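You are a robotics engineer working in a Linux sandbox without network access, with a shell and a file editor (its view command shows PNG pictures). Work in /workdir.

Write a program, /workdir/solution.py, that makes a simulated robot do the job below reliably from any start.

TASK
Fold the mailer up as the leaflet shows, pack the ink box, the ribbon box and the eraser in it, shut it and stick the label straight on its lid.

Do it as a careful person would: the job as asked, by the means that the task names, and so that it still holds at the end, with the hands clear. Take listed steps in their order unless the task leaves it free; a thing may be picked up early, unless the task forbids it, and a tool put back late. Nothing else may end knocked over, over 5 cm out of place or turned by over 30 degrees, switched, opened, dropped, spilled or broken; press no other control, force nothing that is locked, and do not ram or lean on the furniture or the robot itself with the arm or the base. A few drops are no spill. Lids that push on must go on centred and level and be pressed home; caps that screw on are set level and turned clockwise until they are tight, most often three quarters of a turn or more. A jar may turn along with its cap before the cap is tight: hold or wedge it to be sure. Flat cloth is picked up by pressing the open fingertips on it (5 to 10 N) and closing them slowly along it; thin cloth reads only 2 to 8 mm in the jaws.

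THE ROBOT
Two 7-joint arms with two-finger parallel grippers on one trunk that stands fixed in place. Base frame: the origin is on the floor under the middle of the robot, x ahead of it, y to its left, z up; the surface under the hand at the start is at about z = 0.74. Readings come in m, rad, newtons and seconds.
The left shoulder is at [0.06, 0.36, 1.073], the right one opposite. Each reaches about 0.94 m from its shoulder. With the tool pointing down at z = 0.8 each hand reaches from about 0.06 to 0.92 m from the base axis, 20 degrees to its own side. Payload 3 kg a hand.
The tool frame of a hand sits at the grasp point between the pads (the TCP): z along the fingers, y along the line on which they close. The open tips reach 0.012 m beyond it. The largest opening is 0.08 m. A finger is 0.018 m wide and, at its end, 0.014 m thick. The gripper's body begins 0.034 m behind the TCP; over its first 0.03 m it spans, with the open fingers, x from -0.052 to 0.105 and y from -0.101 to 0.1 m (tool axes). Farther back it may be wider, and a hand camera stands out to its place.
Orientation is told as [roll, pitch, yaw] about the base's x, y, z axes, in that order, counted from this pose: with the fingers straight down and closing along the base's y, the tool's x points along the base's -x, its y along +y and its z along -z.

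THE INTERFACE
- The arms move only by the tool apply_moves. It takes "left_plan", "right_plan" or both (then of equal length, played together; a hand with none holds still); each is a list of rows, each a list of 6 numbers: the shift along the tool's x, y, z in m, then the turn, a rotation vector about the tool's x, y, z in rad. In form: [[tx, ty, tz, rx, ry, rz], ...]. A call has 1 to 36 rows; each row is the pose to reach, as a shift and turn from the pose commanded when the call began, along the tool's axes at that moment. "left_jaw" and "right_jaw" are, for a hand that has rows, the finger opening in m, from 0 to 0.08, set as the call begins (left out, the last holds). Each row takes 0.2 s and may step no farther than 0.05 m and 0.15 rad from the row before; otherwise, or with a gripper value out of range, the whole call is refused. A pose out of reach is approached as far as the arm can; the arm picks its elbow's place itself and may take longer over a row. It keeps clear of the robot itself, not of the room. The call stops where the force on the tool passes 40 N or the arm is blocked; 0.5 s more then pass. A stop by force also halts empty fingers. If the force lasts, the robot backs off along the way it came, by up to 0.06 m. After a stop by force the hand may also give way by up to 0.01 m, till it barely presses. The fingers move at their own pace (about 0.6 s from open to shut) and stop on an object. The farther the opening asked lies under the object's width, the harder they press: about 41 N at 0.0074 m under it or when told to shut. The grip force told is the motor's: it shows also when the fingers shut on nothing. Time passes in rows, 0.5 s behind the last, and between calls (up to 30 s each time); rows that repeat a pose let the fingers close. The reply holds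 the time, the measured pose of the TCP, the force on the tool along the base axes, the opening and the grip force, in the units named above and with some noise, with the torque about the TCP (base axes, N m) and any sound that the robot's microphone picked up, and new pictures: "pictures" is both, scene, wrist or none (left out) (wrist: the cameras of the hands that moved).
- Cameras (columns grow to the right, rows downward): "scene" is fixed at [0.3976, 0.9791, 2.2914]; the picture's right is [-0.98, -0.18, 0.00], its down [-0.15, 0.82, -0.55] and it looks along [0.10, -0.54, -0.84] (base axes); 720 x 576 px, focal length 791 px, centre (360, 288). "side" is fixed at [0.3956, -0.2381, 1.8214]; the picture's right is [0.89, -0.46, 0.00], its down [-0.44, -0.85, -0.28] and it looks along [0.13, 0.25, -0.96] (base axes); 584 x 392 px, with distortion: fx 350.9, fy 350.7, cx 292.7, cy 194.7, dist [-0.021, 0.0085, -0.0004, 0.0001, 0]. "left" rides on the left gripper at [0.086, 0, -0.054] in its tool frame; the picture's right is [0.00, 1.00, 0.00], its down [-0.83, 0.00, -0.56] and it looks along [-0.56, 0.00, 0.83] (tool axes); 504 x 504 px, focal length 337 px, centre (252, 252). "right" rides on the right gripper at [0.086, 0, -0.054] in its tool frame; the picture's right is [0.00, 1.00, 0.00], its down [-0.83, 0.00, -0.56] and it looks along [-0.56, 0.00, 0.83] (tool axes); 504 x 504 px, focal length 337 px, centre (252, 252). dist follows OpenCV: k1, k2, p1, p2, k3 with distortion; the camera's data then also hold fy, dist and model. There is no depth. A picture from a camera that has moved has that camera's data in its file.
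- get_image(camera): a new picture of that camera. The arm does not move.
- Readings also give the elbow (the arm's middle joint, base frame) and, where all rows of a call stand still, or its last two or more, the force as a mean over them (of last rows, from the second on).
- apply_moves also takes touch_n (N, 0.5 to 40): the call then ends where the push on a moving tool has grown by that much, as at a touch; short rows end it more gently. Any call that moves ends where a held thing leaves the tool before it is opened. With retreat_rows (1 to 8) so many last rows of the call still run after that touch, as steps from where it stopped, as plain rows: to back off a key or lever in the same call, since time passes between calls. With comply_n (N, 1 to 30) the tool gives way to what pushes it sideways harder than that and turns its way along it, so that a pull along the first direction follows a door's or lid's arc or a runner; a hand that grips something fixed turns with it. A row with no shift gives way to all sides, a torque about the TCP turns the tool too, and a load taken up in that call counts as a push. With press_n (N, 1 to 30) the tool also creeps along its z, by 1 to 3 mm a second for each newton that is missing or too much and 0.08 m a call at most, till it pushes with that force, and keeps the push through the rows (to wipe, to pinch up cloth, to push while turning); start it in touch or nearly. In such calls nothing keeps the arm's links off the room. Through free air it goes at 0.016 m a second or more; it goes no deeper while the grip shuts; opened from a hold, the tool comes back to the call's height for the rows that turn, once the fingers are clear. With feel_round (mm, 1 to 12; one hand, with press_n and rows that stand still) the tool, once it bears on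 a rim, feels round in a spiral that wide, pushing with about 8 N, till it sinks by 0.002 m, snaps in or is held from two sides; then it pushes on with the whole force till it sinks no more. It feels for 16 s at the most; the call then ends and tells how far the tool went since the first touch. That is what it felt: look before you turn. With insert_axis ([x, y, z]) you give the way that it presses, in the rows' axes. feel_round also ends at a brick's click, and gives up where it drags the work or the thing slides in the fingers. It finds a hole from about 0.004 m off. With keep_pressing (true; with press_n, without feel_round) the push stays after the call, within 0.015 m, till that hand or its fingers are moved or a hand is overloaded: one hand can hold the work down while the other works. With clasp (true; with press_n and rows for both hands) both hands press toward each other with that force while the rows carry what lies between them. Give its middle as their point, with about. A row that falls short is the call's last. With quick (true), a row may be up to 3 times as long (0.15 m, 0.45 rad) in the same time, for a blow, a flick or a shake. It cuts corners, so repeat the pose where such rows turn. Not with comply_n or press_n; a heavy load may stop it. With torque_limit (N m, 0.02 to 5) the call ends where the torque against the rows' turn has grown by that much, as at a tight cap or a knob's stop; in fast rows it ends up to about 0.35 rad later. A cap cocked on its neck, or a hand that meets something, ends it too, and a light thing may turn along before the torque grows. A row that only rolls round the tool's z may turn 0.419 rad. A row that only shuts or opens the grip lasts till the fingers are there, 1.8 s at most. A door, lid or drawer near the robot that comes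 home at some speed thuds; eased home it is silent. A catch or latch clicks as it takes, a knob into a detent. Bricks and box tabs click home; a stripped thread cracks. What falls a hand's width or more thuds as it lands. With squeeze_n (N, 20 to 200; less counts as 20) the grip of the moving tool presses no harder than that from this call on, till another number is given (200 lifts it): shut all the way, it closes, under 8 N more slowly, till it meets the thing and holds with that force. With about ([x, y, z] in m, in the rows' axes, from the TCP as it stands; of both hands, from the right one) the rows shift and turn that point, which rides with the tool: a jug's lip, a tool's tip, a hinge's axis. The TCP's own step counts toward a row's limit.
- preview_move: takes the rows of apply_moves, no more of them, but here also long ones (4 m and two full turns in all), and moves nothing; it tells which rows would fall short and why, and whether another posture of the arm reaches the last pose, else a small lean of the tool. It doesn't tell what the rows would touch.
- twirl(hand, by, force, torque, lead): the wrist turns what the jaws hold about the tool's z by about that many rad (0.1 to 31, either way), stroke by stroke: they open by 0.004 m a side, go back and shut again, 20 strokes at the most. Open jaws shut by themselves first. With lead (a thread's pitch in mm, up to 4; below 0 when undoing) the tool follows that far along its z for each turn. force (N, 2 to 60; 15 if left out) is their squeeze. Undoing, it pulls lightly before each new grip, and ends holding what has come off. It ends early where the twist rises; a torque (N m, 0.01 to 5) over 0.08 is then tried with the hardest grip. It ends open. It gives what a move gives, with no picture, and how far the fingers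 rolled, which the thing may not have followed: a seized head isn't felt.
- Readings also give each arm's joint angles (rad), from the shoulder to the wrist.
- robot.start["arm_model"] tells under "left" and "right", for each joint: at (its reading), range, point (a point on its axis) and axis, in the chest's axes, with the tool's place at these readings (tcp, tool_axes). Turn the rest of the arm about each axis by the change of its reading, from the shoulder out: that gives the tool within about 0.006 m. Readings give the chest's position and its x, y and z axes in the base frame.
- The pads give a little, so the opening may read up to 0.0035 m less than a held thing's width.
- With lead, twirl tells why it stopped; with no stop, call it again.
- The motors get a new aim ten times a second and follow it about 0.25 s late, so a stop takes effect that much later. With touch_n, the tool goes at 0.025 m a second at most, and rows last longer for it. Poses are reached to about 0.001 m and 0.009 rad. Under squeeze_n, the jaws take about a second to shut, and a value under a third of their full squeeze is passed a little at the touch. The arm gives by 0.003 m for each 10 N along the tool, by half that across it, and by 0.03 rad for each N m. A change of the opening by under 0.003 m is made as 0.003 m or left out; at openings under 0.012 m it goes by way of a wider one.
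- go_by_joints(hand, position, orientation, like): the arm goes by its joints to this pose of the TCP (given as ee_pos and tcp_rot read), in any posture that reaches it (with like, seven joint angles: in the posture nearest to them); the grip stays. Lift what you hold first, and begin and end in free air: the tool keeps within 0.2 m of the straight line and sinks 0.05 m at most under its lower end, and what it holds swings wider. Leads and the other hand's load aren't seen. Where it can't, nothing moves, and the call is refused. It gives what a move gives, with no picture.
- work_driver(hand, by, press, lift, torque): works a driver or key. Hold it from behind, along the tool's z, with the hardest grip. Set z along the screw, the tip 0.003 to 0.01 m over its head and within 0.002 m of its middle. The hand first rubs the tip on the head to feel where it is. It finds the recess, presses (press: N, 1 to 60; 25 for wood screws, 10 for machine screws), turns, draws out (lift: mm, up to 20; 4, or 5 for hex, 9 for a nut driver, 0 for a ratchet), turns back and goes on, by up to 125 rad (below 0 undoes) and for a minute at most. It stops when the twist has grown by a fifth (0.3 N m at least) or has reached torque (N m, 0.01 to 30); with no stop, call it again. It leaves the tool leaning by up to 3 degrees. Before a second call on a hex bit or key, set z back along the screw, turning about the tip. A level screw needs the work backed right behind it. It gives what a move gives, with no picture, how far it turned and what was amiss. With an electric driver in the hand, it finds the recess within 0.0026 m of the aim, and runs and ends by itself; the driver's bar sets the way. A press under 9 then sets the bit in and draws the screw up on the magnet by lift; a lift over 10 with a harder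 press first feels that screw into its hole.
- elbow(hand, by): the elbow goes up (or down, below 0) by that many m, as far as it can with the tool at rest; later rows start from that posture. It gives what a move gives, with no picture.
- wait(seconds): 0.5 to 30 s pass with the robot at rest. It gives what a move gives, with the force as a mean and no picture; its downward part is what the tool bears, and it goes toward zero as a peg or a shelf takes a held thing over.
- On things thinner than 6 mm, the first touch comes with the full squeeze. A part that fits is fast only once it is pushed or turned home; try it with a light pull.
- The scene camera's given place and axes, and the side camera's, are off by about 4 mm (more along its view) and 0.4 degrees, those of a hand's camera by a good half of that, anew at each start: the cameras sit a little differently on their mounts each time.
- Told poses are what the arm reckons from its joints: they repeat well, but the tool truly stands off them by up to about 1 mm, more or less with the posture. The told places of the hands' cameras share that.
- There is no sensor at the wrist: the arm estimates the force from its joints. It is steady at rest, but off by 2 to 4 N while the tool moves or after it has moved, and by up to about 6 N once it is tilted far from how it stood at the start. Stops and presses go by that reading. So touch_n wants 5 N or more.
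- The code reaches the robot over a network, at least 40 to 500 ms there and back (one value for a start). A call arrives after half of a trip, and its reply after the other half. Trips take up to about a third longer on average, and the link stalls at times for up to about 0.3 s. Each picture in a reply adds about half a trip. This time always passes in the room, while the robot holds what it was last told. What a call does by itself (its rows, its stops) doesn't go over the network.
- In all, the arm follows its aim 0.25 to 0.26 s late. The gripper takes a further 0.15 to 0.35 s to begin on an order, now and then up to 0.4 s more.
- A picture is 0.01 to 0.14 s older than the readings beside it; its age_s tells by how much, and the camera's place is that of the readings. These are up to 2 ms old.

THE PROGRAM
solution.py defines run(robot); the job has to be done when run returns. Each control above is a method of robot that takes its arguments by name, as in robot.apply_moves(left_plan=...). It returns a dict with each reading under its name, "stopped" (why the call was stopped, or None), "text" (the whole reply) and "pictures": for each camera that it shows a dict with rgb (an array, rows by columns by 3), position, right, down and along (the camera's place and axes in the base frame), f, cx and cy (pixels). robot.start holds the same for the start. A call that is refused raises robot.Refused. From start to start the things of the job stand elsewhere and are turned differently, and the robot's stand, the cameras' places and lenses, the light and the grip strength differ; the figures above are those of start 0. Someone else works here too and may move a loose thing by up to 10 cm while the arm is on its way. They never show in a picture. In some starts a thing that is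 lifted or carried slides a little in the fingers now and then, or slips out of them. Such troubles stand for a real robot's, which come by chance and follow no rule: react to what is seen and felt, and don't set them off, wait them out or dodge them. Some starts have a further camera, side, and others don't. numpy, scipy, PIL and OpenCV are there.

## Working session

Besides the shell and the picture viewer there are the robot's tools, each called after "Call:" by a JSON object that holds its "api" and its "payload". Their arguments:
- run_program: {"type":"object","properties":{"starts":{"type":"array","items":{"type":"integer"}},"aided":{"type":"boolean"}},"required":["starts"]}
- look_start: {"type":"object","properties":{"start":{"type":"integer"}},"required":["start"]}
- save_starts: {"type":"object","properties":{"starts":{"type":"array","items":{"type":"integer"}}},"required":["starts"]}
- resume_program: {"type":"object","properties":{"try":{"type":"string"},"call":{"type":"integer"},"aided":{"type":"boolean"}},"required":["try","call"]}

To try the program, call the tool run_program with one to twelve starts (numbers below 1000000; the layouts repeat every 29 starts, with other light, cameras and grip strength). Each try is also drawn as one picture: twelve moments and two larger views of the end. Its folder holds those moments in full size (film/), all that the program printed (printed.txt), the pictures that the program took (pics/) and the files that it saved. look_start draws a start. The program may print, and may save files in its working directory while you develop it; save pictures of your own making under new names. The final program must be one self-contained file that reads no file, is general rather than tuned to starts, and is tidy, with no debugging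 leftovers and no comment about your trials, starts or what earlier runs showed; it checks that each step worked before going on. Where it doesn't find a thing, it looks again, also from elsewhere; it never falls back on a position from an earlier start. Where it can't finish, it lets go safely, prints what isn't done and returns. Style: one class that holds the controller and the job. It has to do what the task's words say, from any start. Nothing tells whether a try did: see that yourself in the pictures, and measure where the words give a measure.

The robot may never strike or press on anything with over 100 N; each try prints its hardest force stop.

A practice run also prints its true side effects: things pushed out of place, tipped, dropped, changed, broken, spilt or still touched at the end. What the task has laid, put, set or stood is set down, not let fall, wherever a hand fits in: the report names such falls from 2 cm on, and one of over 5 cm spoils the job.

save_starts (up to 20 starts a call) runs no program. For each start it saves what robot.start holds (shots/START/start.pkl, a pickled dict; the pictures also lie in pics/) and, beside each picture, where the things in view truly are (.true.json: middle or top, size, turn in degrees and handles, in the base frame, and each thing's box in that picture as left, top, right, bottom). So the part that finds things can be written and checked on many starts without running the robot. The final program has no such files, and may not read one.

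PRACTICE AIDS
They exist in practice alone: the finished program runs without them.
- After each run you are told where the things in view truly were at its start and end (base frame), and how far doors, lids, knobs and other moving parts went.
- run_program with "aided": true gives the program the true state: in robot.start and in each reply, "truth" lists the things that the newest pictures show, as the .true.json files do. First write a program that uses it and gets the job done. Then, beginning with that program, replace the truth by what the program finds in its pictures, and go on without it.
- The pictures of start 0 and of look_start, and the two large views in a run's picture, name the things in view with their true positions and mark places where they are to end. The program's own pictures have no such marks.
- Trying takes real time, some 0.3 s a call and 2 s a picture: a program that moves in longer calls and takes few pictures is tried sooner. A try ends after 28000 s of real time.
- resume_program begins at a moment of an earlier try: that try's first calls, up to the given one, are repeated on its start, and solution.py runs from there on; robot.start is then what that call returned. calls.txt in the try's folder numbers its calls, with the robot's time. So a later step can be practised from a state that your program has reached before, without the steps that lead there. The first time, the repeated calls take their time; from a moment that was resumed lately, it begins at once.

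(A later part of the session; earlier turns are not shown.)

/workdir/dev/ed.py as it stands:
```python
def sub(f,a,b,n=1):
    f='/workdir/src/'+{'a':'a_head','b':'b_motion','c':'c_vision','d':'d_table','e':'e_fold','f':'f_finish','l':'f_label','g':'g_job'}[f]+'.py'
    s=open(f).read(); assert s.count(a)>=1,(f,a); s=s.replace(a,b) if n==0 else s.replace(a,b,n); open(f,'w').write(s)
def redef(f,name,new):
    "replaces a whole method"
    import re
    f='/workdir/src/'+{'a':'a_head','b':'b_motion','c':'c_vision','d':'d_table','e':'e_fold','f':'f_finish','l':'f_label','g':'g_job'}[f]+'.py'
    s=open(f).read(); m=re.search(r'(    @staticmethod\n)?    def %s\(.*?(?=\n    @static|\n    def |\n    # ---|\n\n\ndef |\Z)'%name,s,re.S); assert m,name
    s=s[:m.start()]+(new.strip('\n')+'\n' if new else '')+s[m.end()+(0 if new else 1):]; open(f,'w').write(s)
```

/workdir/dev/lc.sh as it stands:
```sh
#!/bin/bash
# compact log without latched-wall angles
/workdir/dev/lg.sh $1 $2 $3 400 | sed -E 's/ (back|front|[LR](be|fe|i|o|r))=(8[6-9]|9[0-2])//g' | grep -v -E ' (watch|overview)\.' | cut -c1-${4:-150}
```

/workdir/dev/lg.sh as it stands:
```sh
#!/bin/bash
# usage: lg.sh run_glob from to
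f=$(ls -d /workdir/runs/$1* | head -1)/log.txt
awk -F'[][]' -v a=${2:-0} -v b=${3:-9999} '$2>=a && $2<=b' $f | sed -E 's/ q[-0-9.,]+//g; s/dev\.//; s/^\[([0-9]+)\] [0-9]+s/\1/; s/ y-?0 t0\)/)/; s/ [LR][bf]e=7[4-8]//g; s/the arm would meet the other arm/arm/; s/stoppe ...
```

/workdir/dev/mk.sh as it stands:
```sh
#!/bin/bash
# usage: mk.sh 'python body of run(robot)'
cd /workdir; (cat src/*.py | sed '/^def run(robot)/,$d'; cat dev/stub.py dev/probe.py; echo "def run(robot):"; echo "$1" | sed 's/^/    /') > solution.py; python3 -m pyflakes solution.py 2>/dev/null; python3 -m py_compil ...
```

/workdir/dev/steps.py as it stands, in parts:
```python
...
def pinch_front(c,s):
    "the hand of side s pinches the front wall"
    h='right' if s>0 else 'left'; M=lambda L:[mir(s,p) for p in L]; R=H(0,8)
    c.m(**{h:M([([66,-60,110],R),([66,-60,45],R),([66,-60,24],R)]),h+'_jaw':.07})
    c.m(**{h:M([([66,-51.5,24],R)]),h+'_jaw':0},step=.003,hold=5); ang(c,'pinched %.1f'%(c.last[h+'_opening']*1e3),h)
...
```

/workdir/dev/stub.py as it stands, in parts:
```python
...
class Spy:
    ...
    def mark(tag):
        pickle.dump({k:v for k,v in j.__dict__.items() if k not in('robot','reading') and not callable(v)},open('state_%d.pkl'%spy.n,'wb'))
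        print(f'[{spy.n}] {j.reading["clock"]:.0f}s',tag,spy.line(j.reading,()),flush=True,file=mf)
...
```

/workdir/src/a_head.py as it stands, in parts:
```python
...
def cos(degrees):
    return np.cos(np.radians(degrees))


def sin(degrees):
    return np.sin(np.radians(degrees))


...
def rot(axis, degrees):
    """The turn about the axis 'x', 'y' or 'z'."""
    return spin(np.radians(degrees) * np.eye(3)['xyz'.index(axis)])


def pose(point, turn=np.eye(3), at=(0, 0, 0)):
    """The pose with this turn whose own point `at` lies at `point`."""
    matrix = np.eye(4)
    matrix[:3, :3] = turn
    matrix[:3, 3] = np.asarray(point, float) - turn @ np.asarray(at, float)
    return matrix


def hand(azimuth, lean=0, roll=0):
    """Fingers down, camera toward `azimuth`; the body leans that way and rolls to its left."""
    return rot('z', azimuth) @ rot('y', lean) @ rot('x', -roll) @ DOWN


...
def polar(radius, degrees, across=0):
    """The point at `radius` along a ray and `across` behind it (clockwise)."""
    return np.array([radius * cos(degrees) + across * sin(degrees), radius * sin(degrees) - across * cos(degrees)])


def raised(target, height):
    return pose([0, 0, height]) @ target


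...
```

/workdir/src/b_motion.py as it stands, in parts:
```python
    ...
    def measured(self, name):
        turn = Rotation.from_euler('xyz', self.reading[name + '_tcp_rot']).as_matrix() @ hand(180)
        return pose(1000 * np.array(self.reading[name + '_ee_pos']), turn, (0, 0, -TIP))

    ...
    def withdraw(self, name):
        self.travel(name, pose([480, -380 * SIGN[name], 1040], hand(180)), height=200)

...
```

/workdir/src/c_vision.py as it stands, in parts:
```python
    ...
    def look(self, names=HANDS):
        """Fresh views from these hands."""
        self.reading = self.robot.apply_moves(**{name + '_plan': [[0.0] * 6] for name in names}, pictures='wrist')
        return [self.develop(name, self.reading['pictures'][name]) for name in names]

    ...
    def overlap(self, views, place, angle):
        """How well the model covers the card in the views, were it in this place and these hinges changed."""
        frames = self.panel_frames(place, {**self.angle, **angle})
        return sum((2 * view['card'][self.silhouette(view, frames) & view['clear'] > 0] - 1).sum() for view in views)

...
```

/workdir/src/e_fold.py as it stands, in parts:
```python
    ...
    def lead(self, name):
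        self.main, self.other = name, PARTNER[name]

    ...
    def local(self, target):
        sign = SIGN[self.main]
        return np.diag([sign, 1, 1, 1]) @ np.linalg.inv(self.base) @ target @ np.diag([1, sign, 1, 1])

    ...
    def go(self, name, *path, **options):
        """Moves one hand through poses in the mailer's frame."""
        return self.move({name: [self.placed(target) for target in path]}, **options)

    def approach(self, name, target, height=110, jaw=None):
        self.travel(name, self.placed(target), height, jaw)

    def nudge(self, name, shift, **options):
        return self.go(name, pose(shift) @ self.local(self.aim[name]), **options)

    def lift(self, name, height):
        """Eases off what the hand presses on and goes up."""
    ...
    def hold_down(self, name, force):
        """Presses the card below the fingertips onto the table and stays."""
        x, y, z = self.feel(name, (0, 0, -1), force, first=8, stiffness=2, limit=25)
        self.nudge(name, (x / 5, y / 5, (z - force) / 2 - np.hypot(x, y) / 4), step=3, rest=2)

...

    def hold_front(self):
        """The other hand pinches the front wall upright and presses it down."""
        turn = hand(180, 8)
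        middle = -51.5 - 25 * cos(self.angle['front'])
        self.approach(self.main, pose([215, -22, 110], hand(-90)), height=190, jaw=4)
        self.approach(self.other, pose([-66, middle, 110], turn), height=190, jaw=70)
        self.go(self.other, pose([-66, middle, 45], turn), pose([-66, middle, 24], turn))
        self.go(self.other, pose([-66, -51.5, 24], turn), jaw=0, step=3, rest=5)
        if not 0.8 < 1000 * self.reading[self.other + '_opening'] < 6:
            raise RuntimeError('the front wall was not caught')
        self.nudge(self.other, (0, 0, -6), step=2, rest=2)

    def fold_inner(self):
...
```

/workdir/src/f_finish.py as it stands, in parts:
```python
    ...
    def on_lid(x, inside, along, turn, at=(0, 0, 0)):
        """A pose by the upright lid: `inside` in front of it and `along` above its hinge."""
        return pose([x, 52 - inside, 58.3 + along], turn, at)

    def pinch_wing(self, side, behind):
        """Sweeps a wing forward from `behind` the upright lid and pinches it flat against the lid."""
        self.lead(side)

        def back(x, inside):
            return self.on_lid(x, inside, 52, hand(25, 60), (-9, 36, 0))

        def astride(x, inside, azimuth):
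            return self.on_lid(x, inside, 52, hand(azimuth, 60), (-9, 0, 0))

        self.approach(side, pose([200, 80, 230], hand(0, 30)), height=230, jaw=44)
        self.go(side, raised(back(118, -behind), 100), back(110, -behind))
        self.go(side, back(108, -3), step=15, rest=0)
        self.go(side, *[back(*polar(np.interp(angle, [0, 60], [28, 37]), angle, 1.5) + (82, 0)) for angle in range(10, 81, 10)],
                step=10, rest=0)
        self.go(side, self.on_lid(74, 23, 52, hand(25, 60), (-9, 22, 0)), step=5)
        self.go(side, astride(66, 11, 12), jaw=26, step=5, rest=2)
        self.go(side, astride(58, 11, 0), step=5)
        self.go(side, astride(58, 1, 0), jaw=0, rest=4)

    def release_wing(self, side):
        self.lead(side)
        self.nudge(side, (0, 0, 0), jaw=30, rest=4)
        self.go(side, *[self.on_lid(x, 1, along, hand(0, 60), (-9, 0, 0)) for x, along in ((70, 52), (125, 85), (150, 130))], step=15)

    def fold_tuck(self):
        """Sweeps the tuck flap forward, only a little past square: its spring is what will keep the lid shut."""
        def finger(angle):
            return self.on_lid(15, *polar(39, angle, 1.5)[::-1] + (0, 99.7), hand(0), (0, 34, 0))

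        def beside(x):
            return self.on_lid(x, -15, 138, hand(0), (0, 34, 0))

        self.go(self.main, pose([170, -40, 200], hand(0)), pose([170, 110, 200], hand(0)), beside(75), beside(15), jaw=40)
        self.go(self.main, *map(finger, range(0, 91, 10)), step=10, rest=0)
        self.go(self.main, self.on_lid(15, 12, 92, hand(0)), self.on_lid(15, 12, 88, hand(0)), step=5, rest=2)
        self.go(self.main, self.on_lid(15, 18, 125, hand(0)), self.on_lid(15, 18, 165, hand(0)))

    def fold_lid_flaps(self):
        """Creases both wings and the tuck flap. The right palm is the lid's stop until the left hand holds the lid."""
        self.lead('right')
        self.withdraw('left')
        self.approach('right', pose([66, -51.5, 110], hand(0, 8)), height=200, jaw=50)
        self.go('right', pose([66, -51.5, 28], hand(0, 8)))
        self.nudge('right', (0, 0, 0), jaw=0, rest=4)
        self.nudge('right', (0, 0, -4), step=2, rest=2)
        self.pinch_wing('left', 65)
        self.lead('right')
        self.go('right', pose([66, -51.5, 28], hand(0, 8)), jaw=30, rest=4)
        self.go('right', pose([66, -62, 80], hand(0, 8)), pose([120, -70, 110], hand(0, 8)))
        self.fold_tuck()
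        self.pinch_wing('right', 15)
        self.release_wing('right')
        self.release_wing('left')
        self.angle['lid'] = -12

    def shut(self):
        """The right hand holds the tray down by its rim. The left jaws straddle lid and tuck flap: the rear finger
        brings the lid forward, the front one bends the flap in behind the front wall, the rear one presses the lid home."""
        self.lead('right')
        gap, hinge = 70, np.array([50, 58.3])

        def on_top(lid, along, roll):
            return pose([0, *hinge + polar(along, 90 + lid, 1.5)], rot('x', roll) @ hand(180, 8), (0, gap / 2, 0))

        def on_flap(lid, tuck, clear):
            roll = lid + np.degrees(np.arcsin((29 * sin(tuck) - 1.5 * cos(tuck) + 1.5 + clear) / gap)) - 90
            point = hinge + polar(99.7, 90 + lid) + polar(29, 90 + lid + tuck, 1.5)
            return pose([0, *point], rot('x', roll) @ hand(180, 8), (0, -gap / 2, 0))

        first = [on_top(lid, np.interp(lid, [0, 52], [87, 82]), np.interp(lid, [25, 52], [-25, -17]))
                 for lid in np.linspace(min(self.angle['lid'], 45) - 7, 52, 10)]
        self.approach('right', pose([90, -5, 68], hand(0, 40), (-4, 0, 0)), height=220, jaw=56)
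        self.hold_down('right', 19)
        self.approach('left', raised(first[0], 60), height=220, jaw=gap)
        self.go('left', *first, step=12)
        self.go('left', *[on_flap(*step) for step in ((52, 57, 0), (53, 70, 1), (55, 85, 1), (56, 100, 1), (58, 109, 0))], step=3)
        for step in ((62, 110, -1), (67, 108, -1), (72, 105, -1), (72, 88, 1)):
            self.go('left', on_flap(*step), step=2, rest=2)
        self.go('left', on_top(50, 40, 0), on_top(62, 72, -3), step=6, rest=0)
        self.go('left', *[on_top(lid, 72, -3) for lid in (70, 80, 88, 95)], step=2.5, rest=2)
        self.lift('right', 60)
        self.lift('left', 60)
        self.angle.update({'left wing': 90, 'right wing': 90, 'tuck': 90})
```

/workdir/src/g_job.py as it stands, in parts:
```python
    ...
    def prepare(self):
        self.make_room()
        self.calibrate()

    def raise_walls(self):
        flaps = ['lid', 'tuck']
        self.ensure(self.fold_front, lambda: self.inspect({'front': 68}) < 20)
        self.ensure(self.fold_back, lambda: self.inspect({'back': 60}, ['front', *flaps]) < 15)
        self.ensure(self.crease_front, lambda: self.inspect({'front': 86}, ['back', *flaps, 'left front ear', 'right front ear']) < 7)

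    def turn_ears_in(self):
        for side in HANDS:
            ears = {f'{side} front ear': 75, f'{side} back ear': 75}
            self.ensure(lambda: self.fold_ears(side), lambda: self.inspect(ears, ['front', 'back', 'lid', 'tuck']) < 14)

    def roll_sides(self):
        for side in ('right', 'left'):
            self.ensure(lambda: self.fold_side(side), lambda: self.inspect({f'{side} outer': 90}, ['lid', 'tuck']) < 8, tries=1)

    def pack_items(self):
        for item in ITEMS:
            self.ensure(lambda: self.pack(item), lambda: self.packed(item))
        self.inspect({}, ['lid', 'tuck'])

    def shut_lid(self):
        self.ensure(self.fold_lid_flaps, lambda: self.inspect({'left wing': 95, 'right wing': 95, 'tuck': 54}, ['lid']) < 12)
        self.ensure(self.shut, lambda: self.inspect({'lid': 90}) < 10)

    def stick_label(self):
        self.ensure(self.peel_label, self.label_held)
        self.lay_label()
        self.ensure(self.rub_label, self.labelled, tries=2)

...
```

```bash
cd /workdir; dev/lc.sh 099_start2 548 600 140 | grep -v -E 'travel|swing'; echo; dev/lc.sh 099_start4 530 560 140 | grep -E 'shut'
```

```text
551 feel.nudge R(92.8,-6.3,60.2) F(-1,-0,10) o55.4 M(0,-0,1) lid=8 Ri=93 Rw=96 tuck=59
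552 feel.nudge R(92.4,-6.1,60.0) F(-1,-2,24) o55.4 M(0,-0,1) lid=8 Ri=93 Rw=96 tuck=59
553 hold_down.nudge R(92.4,-6.1,59.8) F(-1,1,18) o55.6 M(0,-0,1) lid=8 Ri=93 Rw=96 tuck=59
556 shut_lid.shut L(-0.2,-47.4,120.1) F(-0,2,-1) o69.7 M(-1,-1,1 y1 t0) Lw=103 lid=52 Ri=93 Rw=96 tuck=59
557 shut_lid.shut L(-0.2,-8.8,80.8) F(-1,-3,5) o70.0 M(-1,-1,1 y1 t0) Lw=103 lid=59 Ri=93 Rw=96 tuck=104
558 shut_lid.shut L(-0.1,-9.3,77.9) F(-2,-4,12) o70.2 M(-1,-0,1 y1 t0) Lw=103 lid=61 Ri=93 Rw=96 tuck=104
559 shut_lid.shut L(-0.3,-10.7,73.4) F(-2,-2,7) o70.4 M(-1,-0,1 y1 t0) Lw=103 lid=62 Ri=93 Rw=96 tuck=106
560 shut_lid.shut L(-0.1,-12.7,67.7) F(0,-2,5) o70.6 M(-1,-0,1 y1 t0) Lw=103 lid=67 Ri=93 Rw=96 tuck=106
561 shut_lid.shut L(-1.0,-20.5,67.9) F(-2,1,-0) o70.0 M(-2,-5,1 y3 t0) Lw=103 lid=68 Ri=93 Rw=96 tuck=104
562 shut_lid.shut L(-0.5,-48.1,95.9) F(-2,1,-2) o69.8 M(-7,-12,2 y7 t0) Lw=103 lid=56 Ri=93 Rw=96 tuck=59
563 shut_lid.shut L(-0.3,-56.4,63.8) F(-3,-3,23) o68.9 M(-7,-12,1 y7 t0) Lw=103 lid=87 Ri=93 Rw=96 tuck=37
564 shut.lift R(92.8,-6.7,60.9) F(-1,1,1) o55.6 M(-7,-12,1 y7 t0) Lw=103 lid=87 Ri=94 Rw=96 tuck=37
565 lift.settle R(93.2,-5.9,117.6) F(0,1,-1) o55.6 M(-7,-12,1 y7 t0) Lw=103 lid=87 Ri=94 Rw=96 tuck=37
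566 shut.lift L(-1.1,-56.8,67.0) F(-2,1,0) o69.7 M(-7,-12,1 y7 t0) Lw=103 lid=84 Ri=94 Rw=96 tuck=46
567 lift.settle L(-0.8,-56.7,123.9) F(-1,-1,-3) o69.7 M(-7,-17,1 y8 t0) Lw=103 lid=52 Ri=94 Rw=96 tuck=47
577 feel.nudge R(92.6,-4.4,61.3) F(1,-2,12) o55.3 M(1,1,1 y-1 t0) lid=52 Ri=94 Rw=96 tuck=47
578 feel.nudge R(92.7,-4.1,60.8) F(1,-6,19) o55.3 M(1,1,1 y-1 t0) lid=52 Ri=94 Rw=96 tuck=47
579 hold_down.nudge R(92.9,-4.1,60.6) F(1,-4,20) o55.4 M(1,1,1 y-1 t0) lid=52 Ri=94 Rw=96 tuck=47
582 shut_lid.shut L(-0.7,-46.5,119.9) F(-1,2,-2) o69.7 M(0,2,1 y-1 t0) Lw=103 lid=53 Ri=94 Rw=96 tuck=47
583 shut_lid.shut L(-0.5,-8.0,80.5) F(-3,-4,3) o69.8 M(-0,4,1 y-2 t0) Lw=103 lid=67 Ri=94 Rw=96 tuck=87
584 shut_lid.shut L(-0.9,-8.5,76.0) F(-3,-4,4) o70.0 M(-1,5,1 y-3 t0) Lw=103 lid=71 Ri=94 Rw=96 tuck=86
585 shut_lid.shut L(-0.9,-10.6,70.2) F(-3,-3,1) o70.4 M(-1,5,1 y-3 t0) Lw=103 lid=76 Ri=94 Rw=96 tuck=84
586 shut_lid.shut L(-0.7,-13.7,64.6) F(-3,-2,0) o70.0 M(-1,5,1 y-3 t0) Lw=103 lid=80 Ri=94 Rw=96 tuck=79
587 shut_lid.shut L(-0.3,-20.8,68.0) F(-1,0,-2) o69.7 M(-1,5,1 y-3 t0) Lw=103 lid=76 Ri=94 Rw=96 tuck=68
588 shut_lid.shut L(-0.3,-47.3,95.8) F(-0,1,-2) o69.7 M(-1,8,1 y-4 t0) Lw=103 lid=64 Ri=94 Rw=96 tuck=59
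589 shut_lid.shut L(-0.7,-55.5,64.1) F(-1,-4,23) o69.1 M(-1,8,1 y-4 t0) Lw=103 lid=87 Ri=94 Rw=96 tuck=31
590 shut.lift R(93.8,-4.2,60.6) F(-1,1,-1) o55.6 M(-1,8,1 y-4 t0) Lw=103 lid=87 Ri=94 Rw=96 tuck=31
591 lift.settle R(94.1,-3.7,118.1) F(-1,-0,-0) o55.6 M(-2,8,1 y-4 t0) Lw=103 lid=87 Ri=94 Rw=96 tuck=30
592 shut.lift L(-1.6,-55.2,67.1) F(-1,1,-1) o69.7 M(-2,8,1 y-4 t0) Lw=103 lid=85 Ri=94 Rw=96 tuck=46
593 lift.settle L(-1.7,-55.0,123.7) F(-1,-1,-3) o69.7 M(-3,6,1 y-4 t0) Lw=103 lid=53 Ri=94 Rw=96 tuck=46

542 shut_lid.shut L(-0.1,-46.9,120.7) F(-2,-2,3) o69.8 M(-0,-1,1 y-1 t0) Lw=103 lid=51 Rw=89 tuck=55
543 shut_lid.shut L(-0.2,-8.5,80.8) F(-0,-7,5) o71.0 M(-0,-1,1 y-1 t0) Lw=103 lid=59 Rw=89 tuck=105
544 shut_lid.shut L(0.1,-8.7,76.7) F(1,-7,7) o71.0 M(-0,-1,1 y-1 t0) Lw=103 lid=63 Rw=89 tuck=106
545 shut_lid.shut L(0.0,-10.9,71.4) F(-1,-3,5) o71.3 M(-0,-1,1 y-1 t0) Lw=103 lid=67 Rw=89 tuck=105
546 shut_lid.shut L(0.1,-12.6,65.4) F(-1,-3,5) o71.6 M(-0,-1,1 y-1 t0) lid=72 Rw=89 tuck=105
547 shut_lid.shut L(-0.8,-20.9,67.5) F(-0,-1,2) o70.1 M(-0,-1,1 y-1 t0) Lw=103 lid=72 Rw=89 tuck=103
548 shut_lid.shut L(-0.6,-47.7,94.8) F(-0,-1,-0) o70.1 M(-0,-1,1 y-1 t0) Lw=103 lid=72 Rw=89 tuck=103
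549 shut_lid.shut L(-0.6,-55.8,59.7) F(-1,-5,13) o69.4 M(-0,-1,1 y-1 t0) Lw=103 lid=92 Rw=89 tuck=88
550 shut.lift R(93.4,-4.7,61.4) F(3,2,-1) o55.5 M(-0,-1,1 y-1 t0) Lw=103 lid=92 Rw=89 tuck=88
552 shut.lift L(-1.1,-55.3,62.1) F(1,-2,1) o70.1 M(-0,-1,1 y-1 t0) Lw=103 lid=92 Rw=89 tuck=88
```

```bash
cd /workdir/dev; python3 - <<'EOF'
from ed import *
redef('f','pinch_wing','''
    def pinch_wing(self, side, behind):
        """Sweeps a wing forward from `behind` the upright lid and pinches it flat against the lid."""
        self.lead(side)

        def back(x, inside):
            return self.on_lid(x, inside, 52, hand(25, 60), (-9, 36, 0))

        def astride(x, inside, azimuth, along):
            return self.on_lid(x, inside, along, hand(azimuth, 60), (-9, 0, 0))

        self.approach(side, pose([200, 80, 230], hand(0, 30)), height=230, jaw=44)
        self.go(side, raised(back(118, -behind), 100), back(110, -behind))
        self.go(side, back(108, -3), step=15, rest=0)
        self.go(side, *[back(*polar(np.interp(angle, [0, 60], [28, 37]), angle, 1.5) + (82, 0)) for angle in range(10, 81, 10)],
                step=10, rest=0)
        self.go(side, self.on_lid(74, 23, 54, hand(25, 60), (-9, 22, 0)), step=5)
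        self.go(side, astride(66, 11, 12, 60), jaw=26, step=5, rest=2)
        self.go(side, astride(58, 11, 0, 68), step=5)
        self.go(side, astride(58, 1, 0, 68), jaw=0, rest=4)
        if not 3.2 < 1000 * self.reading[side + '_opening'] < 9:
            raise RuntimeError(f'the {side} wing was not caught')
''')
redef('f','release_wing','''
    def release_wing(self, side):
        self.lead(side)
        self.nudge(side, (0, 0, 3), jaw=30, rest=4)
        self.go(side, *[self.on_lid(x, 1, along, hand(0, 60), (-9, 0, 0)) for x, along in ((70, 68), (125, 100), (150, 140))], step=15)
''')
redef('f','fold_tuck','''
    def fold_tuck(self):
        """Sweeps the tuck flap forward, only a little past square: its spring is what will keep the lid shut."""
        def finger(angle):
            return self.on_lid(5, *polar(40, angle, 1.5)[::-1] + (0, 99.7), hand(0), (0, 34, 0))

        def beside(x):
            return self.on_lid(x, -15, 139, hand(0), (0, 34, 0))

        self.go('right', pose([170, -40, 200], hand(0)), pose([170, 110, 200], hand(0)), beside(75), beside(5), jaw=40)
        self.go('right', *map(finger, range(0, 91, 5)), rest=0)
        self.go('right', self.on_lid(5, 12, 92, hand(0)), self.on_lid(5, 12, 88, hand(0)), step=3, rest=2)
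        self.go('right', self.on_lid(5, 18, 125, hand(0)), self.on_lid(5, 18, 165, hand(0)))

    def hold_rim(self):
        """The right hand presses the tray down by its side wall, clear of the lid's way."""
        self.lead('right')
        self.approach('right', pose([90, -5, 68], hand(0, 40), (-4, 0, 0)), height=220, jaw=56)
        self.hold_down('right', 19)
''')
redef('f','fold_lid_flaps','''
    def fold_lid_flaps(self):
        """Creases both wings and the tuck flap. The right hand holds the tray until the left one holds the lid; while
        there is room for its palm in front of the lid, that is the lid's stop."""
        def over_front(y, z):
            return pose([66, y, z], hand(0, 8))

        self.lead('right')
        self.withdraw('left')
        if max(self.angle['tuck'], self.angle['right wing']) < 15:
            self.approach('right', over_front(-51.5, 110), height=200, jaw=50)
            self.pinch_front('right', over_front(-51.5, 28), 4)
            leave = [over_front(-51.5, 28), over_front(-62, 80)]
        else:
            self.hold_rim()
            leave = [pose([0, 0, rise]) @ self.local(self.measured('right')) for rise in (1, 20)]
        self.pinch_wing('left', 65)
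        self.lead('right')
        self.go('right', leave[0], jaw=30, rest=4)
        self.go('right', leave[1], pose([130, -70, 110], hand(0, 8)))
        self.nudge('left', (0, 0, -3), step=1)
        self.fold_tuck()
        self.pinch_wing('right', 15)
        self.release_wing('right')
        self.release_wing('left')
        self.angle['lid'] = -8
''')
redef('f','shut','''
    def shut(self):
        """The left jaws straddle lid and tuck flap: the rear finger brings the lid forward, the front one bends the flap
        in behind the front wall and, once it is seen to stay there, the rear one presses the lid home."""
        gap, hinge = 70, np.array([50, 58.3])

        def on_top(lid, along, roll):
            return pose([0, *hinge + polar(along, 90 + lid, 1.5)], rot('x', roll) @ hand(180, 8), (0, gap / 2, 0))

        def on_flap(lid, tuck, clear):
            roll = lid + np.degrees(np.arcsin((29 * sin(tuck) - 1.5 * cos(tuck) + 1.5 + clear) / gap)) - 90
            point = hinge + polar(99.7, 90 + lid) + polar(29, 90 + lid + tuck, 1.5)
            return pose([0, *point], rot('x', roll) @ hand(180, 8), (0, -gap / 2, 0))

        first = [on_top(lid, np.interp(lid, [0, 52], [87, 82]), np.interp(lid, [25, 52], [-25, -17]))
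                 for lid in np.linspace(min(self.angle['lid'], 45) - 7, 52, 10)]
        self.hold_rim()
        self.approach('left', raised(first[0], 60), height=220, jaw=gap)
        self.go('left', *first, step=12)
        self.go('left', *[on_flap(*step) for step in ((52, 57, 0), (53, 70, 1), (55, 85, 1), (56, 100, 1), (56, 112, 0), (58, 117, 0))],
                step=3)
        for step in ((62, 117, -1), (67, 112, -1), (72, 106, -1), (72, 88, 1)):
            self.go('left', on_flap(*step), step=2, rest=2)
        self.go('left', on_top(50, 40, 0), on_top(45, 60, -3), step=6)
        self.angle.update({'left wing': 95, 'right wing': 95})
        views = self.look()
        inside = {'lid': 72, 'tuck': 103}
        states = [inside] + [{'lid': lid, 'tuck': tuck} for lid in (35, 45, 55, 65) for tuck in (45, 60)]
        self.mark('tuck %s' % [int(self.overlap(views, self.base, state)) for state in states])
        if max(states, key=lambda state: self.overlap(views, self.base, state)) is not inside:
            raise RuntimeError('the tuck flap did not stay behind the front wall')
        self.go('left', on_top(62, 72, -3), *[on_top(lid, 72, -3) for lid in (70, 80, 88, 95)], step=2.5, rest=2)
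        self.lift('right', 60)
        self.lift('left', 60)
        self.angle.update({'left wing': 90, 'right wing': 90, 'tuck': 90})
''')
sub('e','''    def hold_front(self):''','''    def pinch_front(self, name, target, press):
        """Comes down astride the front wall, pinches it upright and presses it onto the table."""
        if self.go(name, raised(target, 38), step=15, rest=0) or self.go(name, target, step=5, touch_n=8):
            raise RuntimeError('the mailer is not where it was seen')
        self.go(name, pose([0, -51.5 - target[1, 3], 0]) @ target, jaw=0, step=3, rest=5)
        if not 0.8 < 1000 * self.reading[name + '_opening'] < 4.5:
            raise RuntimeError('the front wall was not caught')
        self.nudge(name, (0, 0, -press), step=2, rest=2)

    def hold_front(self):''')
sub('e','''        self.go(self.other, pose([-66, middle, 45], turn), pose([-66, middle, 24], turn))
        self.go(self.other, pose([-66, -51.5, 24], turn), jaw=0, step=3, rest=5)
        if not 0.8 < 1000 * self.reading[self.other + '_opening'] < 6:
            raise RuntimeError('the front wall was not caught')
        self.nudge(self.other, (0, 0, -6), step=2, rest=2)
''','''        self.pinch_front(self.other, pose([-66, middle, 24], turn), 6)
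''')
EOF
cat > probe.py <<'EOF'
ALL=['prepare()','raise_walls()','turn_ears_in()','roll_sides()','pack_items()','shut_lid()','stick_label()']
EOF
grep -h -A0 "hold_front" ../runs/099*/log.txt | grep -o " o[0-4]\.[0-9]" | sort | uniq -c | tr '\n' ' '
./mk.sh 'dev(robot,ALL[5:],resume=("099_start2",449))'
```

```text
      3  o2.5       8  o2.6       5  o2.7       4  o2.8 
```

Call:
{"api": "resume_program", "payload": {"try": "099_start2", "call": 449, "aided": true}}

```text
start 2: the program ran to its end; ended at 1234 s after 104 calls; force stops 0; side effects: none; picture: runs/103_start2/film.png
truly, at the start (base frame, m): mailer middle [0.476, 0.051, 0.741], turned 28.0 degrees; ink box middle [0.423, 0.411, 0.749], turned -11.0 degrees; mailer inside top [0.474, 0.054, 0.743], turned 28.0 degrees; ribbon box middle [0.545, 0.335, 0.748], turned 27.0 degrees; eraser middle [0.308, -0.22, 0.748], turned -180.0 degrees; label middle [0.375, -0.295, 0.799], turned -88.0 degrees; mailer right lid wing middle [0.491, 0.239, 0.741], turned to 0.0 degrees (shut 90.0, open 0.0); mailer tuck flap middle [0.365, 0.256, 0.741], turned to -0.0 degrees (shut 90.0, open 0.0); mailer lid middle [0.4, 0.19, 0.741], turned to -0.0 degrees (shut 90.0, open 0.0); mailer right back ear middle [0.537, 0.173, 0.741], turned to 0.0 degrees (shut 90.0, open 0.0); mailer back wall middle [0.438, 0.121, 0.741], turned to -0.0 degrees (shut 90.0, open 0.0); mailer left lid wing middle [0.31, 0.142, 0.741], turned to 0.0 degrees (shut 90.0, open 0.0); label feeder middle [0.413, -0.294, 0.775], turned -88.0 degrees; mailer front wall middle [0.514, -0.019, 0.741], turned to 0.0 degrees (shut 90.0, open 0.0); mailer right outer wall middle [0.583, 0.109, 0.741], turned to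 -0.0 degrees (shut 90.0, open 0.0); mailer right wall top middle [0.611, 0.124, 0.741], turned to -0.0 degrees (shut 90.0, open 0.0)
truly, at the end (base frame, m): mailer middle [0.375, 0.097, 0.741], turned -85.0 degrees; ink box middle [0.375, 0.139, 0.752], turned 4.0 degrees; ribbon box middle [0.379, 0.056, 0.751], turned 4.0 degrees; eraser middle [0.377, 0.097, 0.751], turned -175.0 degrees; label middle [0.377, 0.079, 0.798], turned -85.0 degrees; mailer lid middle [0.375, 0.097, 0.796], turned to 91.5 degrees (shut 90.0, open 0.0); mailer front wall middle [0.323, 0.093, 0.77], turned to 89.3 degrees (shut 90.0, open 0.0); mailer tuck flap middle [0.326, 0.093, 0.769], turned to 88.0 degrees (shut 90.0, open 0.0); mailer back wall middle [0.425, 0.102, 0.77], turned to 91.1 degrees (shut 90.0, open 0.0); mailer right wall top middle [0.382, 0.007, 0.799], turned to 87.3 degrees (shut 90.0, open 0.0); mailer right lid wing middle [0.383, 0.016, 0.776], turned to 91.0 degrees (shut 90.0, open 0.0); mailer right inner wall middle [0.382, 0.011, 0.771], turned to 92.0 degrees (shut 90.0, open 0.0); mailer right front ear middle [0.353, 0.005, 0.769], turned to 89.4 degrees (shut 90.0, open 0.0); mailer right outer wall middle [0.383, 0.004, 0.77], turned to 89.5 degrees (shut 90.0, open 0.0); mailer left wall top middle [0.367, 0.187, 0.799], turned to 88.7 degrees (shut 90.0, open 0.0); mailer left lid wing middle [0.369, 0.174, 0.776], turned to 103.3 degrees (shut 90.0, open 0.0)
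truly, parts that move: mailer right lid wing turns from 90 (shut) to 0 (open) degrees: 0 at the start, 0 to 172 on the way, 91 at the end; mailer tuck flap turns from 90 (shut) to 0 (open) degrees: -0 at the start, -1.4 to 113.1 on the way, 88 at the end; mailer lid turns from 90 (shut) to 0 (open) degrees: -0 at the start, -27.8 to 91.5 on the way, 91.5 at the end; mailer right back ear turns from 90 (shut) to 0 (open) degrees: 0 at the start, 0 to 89.4 on the way, 89.4 at the end; mailer back wall turns from 90 (shut) to 0 (open) degrees: -0 at the start, -0 to 91.3 on the way, 91.1 at the end; mailer left lid wing turns from 90 (shut) to 0 (open) degrees: 0 at the start, 0 to 172 on the way, 103.3 at the end; mailer front wall turns from 90 (shut) to 0 (open) degrees: 0 at the start, 0 to 91.3 on the way, 89.3 at the end; mailer right outer wall turns from 90 (shut) to 0 (open) degrees: -0 at the start, -0 to 90.4 on the way, 89.5 at the end
trouble: a pose is out of reach
FAILED stick_label() a pose is out of reach
```

```bash
cd /workdir; ls; ls runs | tail -5; cat runs/103_start2/marks.txt | tail -40; wc -l src/*.py
```

```text
__pycache__
dev
pics
runs
shots
solution.py
src
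start0
tmp
099_start8
100_start16
101_start16
102_start2
103_start2
[492] 1096s inspect 0.83 lid=-7 Lw=101 Rw=89 tuck=52 |  M(1,-3,1 y0 t0) Lbe=89 Lo=90 Lr=89 Lw=104 lid=-11 Ri=92 Ro=90 Rr=88 Rw=91 tuck=55
[492] 1096s ok  M(1,-3,1 y0 t0) Lbe=89 Lo=90 Lr=89 Lw=104 lid=-11 Ri=92 Ro=90 Rr=88 Rw=91 tuck=55
[508] 1132s tuck [147266, 122137, 112916, 112714, 110878, 107274, 111494, 109520, 121331]  M(0,-2,1 y0 t0) back=91 front=90 Lr=89 Lw=103 lid=70 Ri=92 Ro=90 Rr=88 Rw=91 tuck=104
[521] 1158s inspect 0.90 lid=84 |  M(1,0,1 y-0 t0) Lbe=89 Li=91 Lo=90 Lr=89 Lw=103 lid=92 Ri=92 Ro=90 Rr=87 Rw=91
[521] 1158s ok  M(1,0,1 y-0 t0) Lbe=89 Li=91 Lo=90 Lr=89 Lw=103 lid=92 Ri=92 Ro=90 Rr=87 Rw=91
[521] 1158s shut_lid()  M(1,0,1 y-0 t0) Lbe=89 Li=91 Lo=90 Lr=89 Lw=103 lid=92 Ri=92 Ro=90 Rr=87 Rw=91
[526] 1169s label contrast 1.05  M(1,0,1 y-0 t0) LAB(5,0,0 y2 t0) Lbe=89 Li=91 Lo=90 Lr=89 Lw=103 Ri=92 Ro=90 Rr=87 Rw=91
[530] 1175s grip 0 0 4  M(1,0,1 y-0 t0) LAB(1,0,0 y0 t0) back=91 Lbe=89 Li=91 Lo=90 Lr=89 Lw=103 lid=92 Ro=90 Rr=87
[534] 1187s pinched  M(1,0,1 y-0 t0) LAB(2,-7,19 y0 t53) Lbe=89 Li=91 Lo=90 Lr=89 Lw=103 Ri=92 Ro=90 Rr=87 Rw=91
[542] 1211s label contrast 0.36  M(1,0,1 y-0 t0) LAB(22,6,117 y1 t54) back=91 front=89 Lr=89 Lw=103 lid=92 Ri=92 Ro=90 Rr=87 Rw=91 tuck=88
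[542] 1211s held [ -3.1 -25. ] -1.3  M(1,0,1 y-0 t0) LAB(22,6,117 y1 t54) back=91 front=89 Lr=89 Lw=103 lid=92 Ri=92 Ro=90 Rr=87 Rw=91 tuck=88
[542] 1211s ok  M(1,0,1 y-0 t0) LAB(22,6,117 y1 t54) back=91 front=89 Lr=89 Lw=103 lid=92 Ri=92 Ro=90 Rr=87 Rw=91 tuck=88
[545] 1220s laid  M(2,-1,1 y-0 t0) LAB(19,4,71 y-0 t3) back=91 front=89 Lr=89 Lw=103 lid=92 Ri=92 Ro=90 Rr=87 Rw=91 tuck=88
[550] 1231s released  M(2,-0,1 y-0 t0) LAB(20,0,59 y-0 t0) back=91 front=89 Lr=89 Lw=103 lid=92 Ri=92 Ro=90 Rr=87 Rw=91 tuck=88
[553] 1234s fail  M(2,-0,1 y-0 t0) LAB(20,0,58 y-0 t3) back=91 front=89 Lr=89 Lw=103 lid=92 Ri=92 Ro=90 Rr=87 Rw=91 tuck=88 | right hand out of reach, approached as far as the arm can: row 1 (row 1: joint 6, 7 at its end (1 is at the shoulder); short by 0.021 m and 0.017 rad)
  153 src/a_head.py
  149 src/b_motion.py
  209 src/c_vision.py
  307 src/d_table.py
  355 src/e_fold.py
  165 src/f_finish.py
  157 src/f_label.py
   64 src/g_job.py
 1559 total
```

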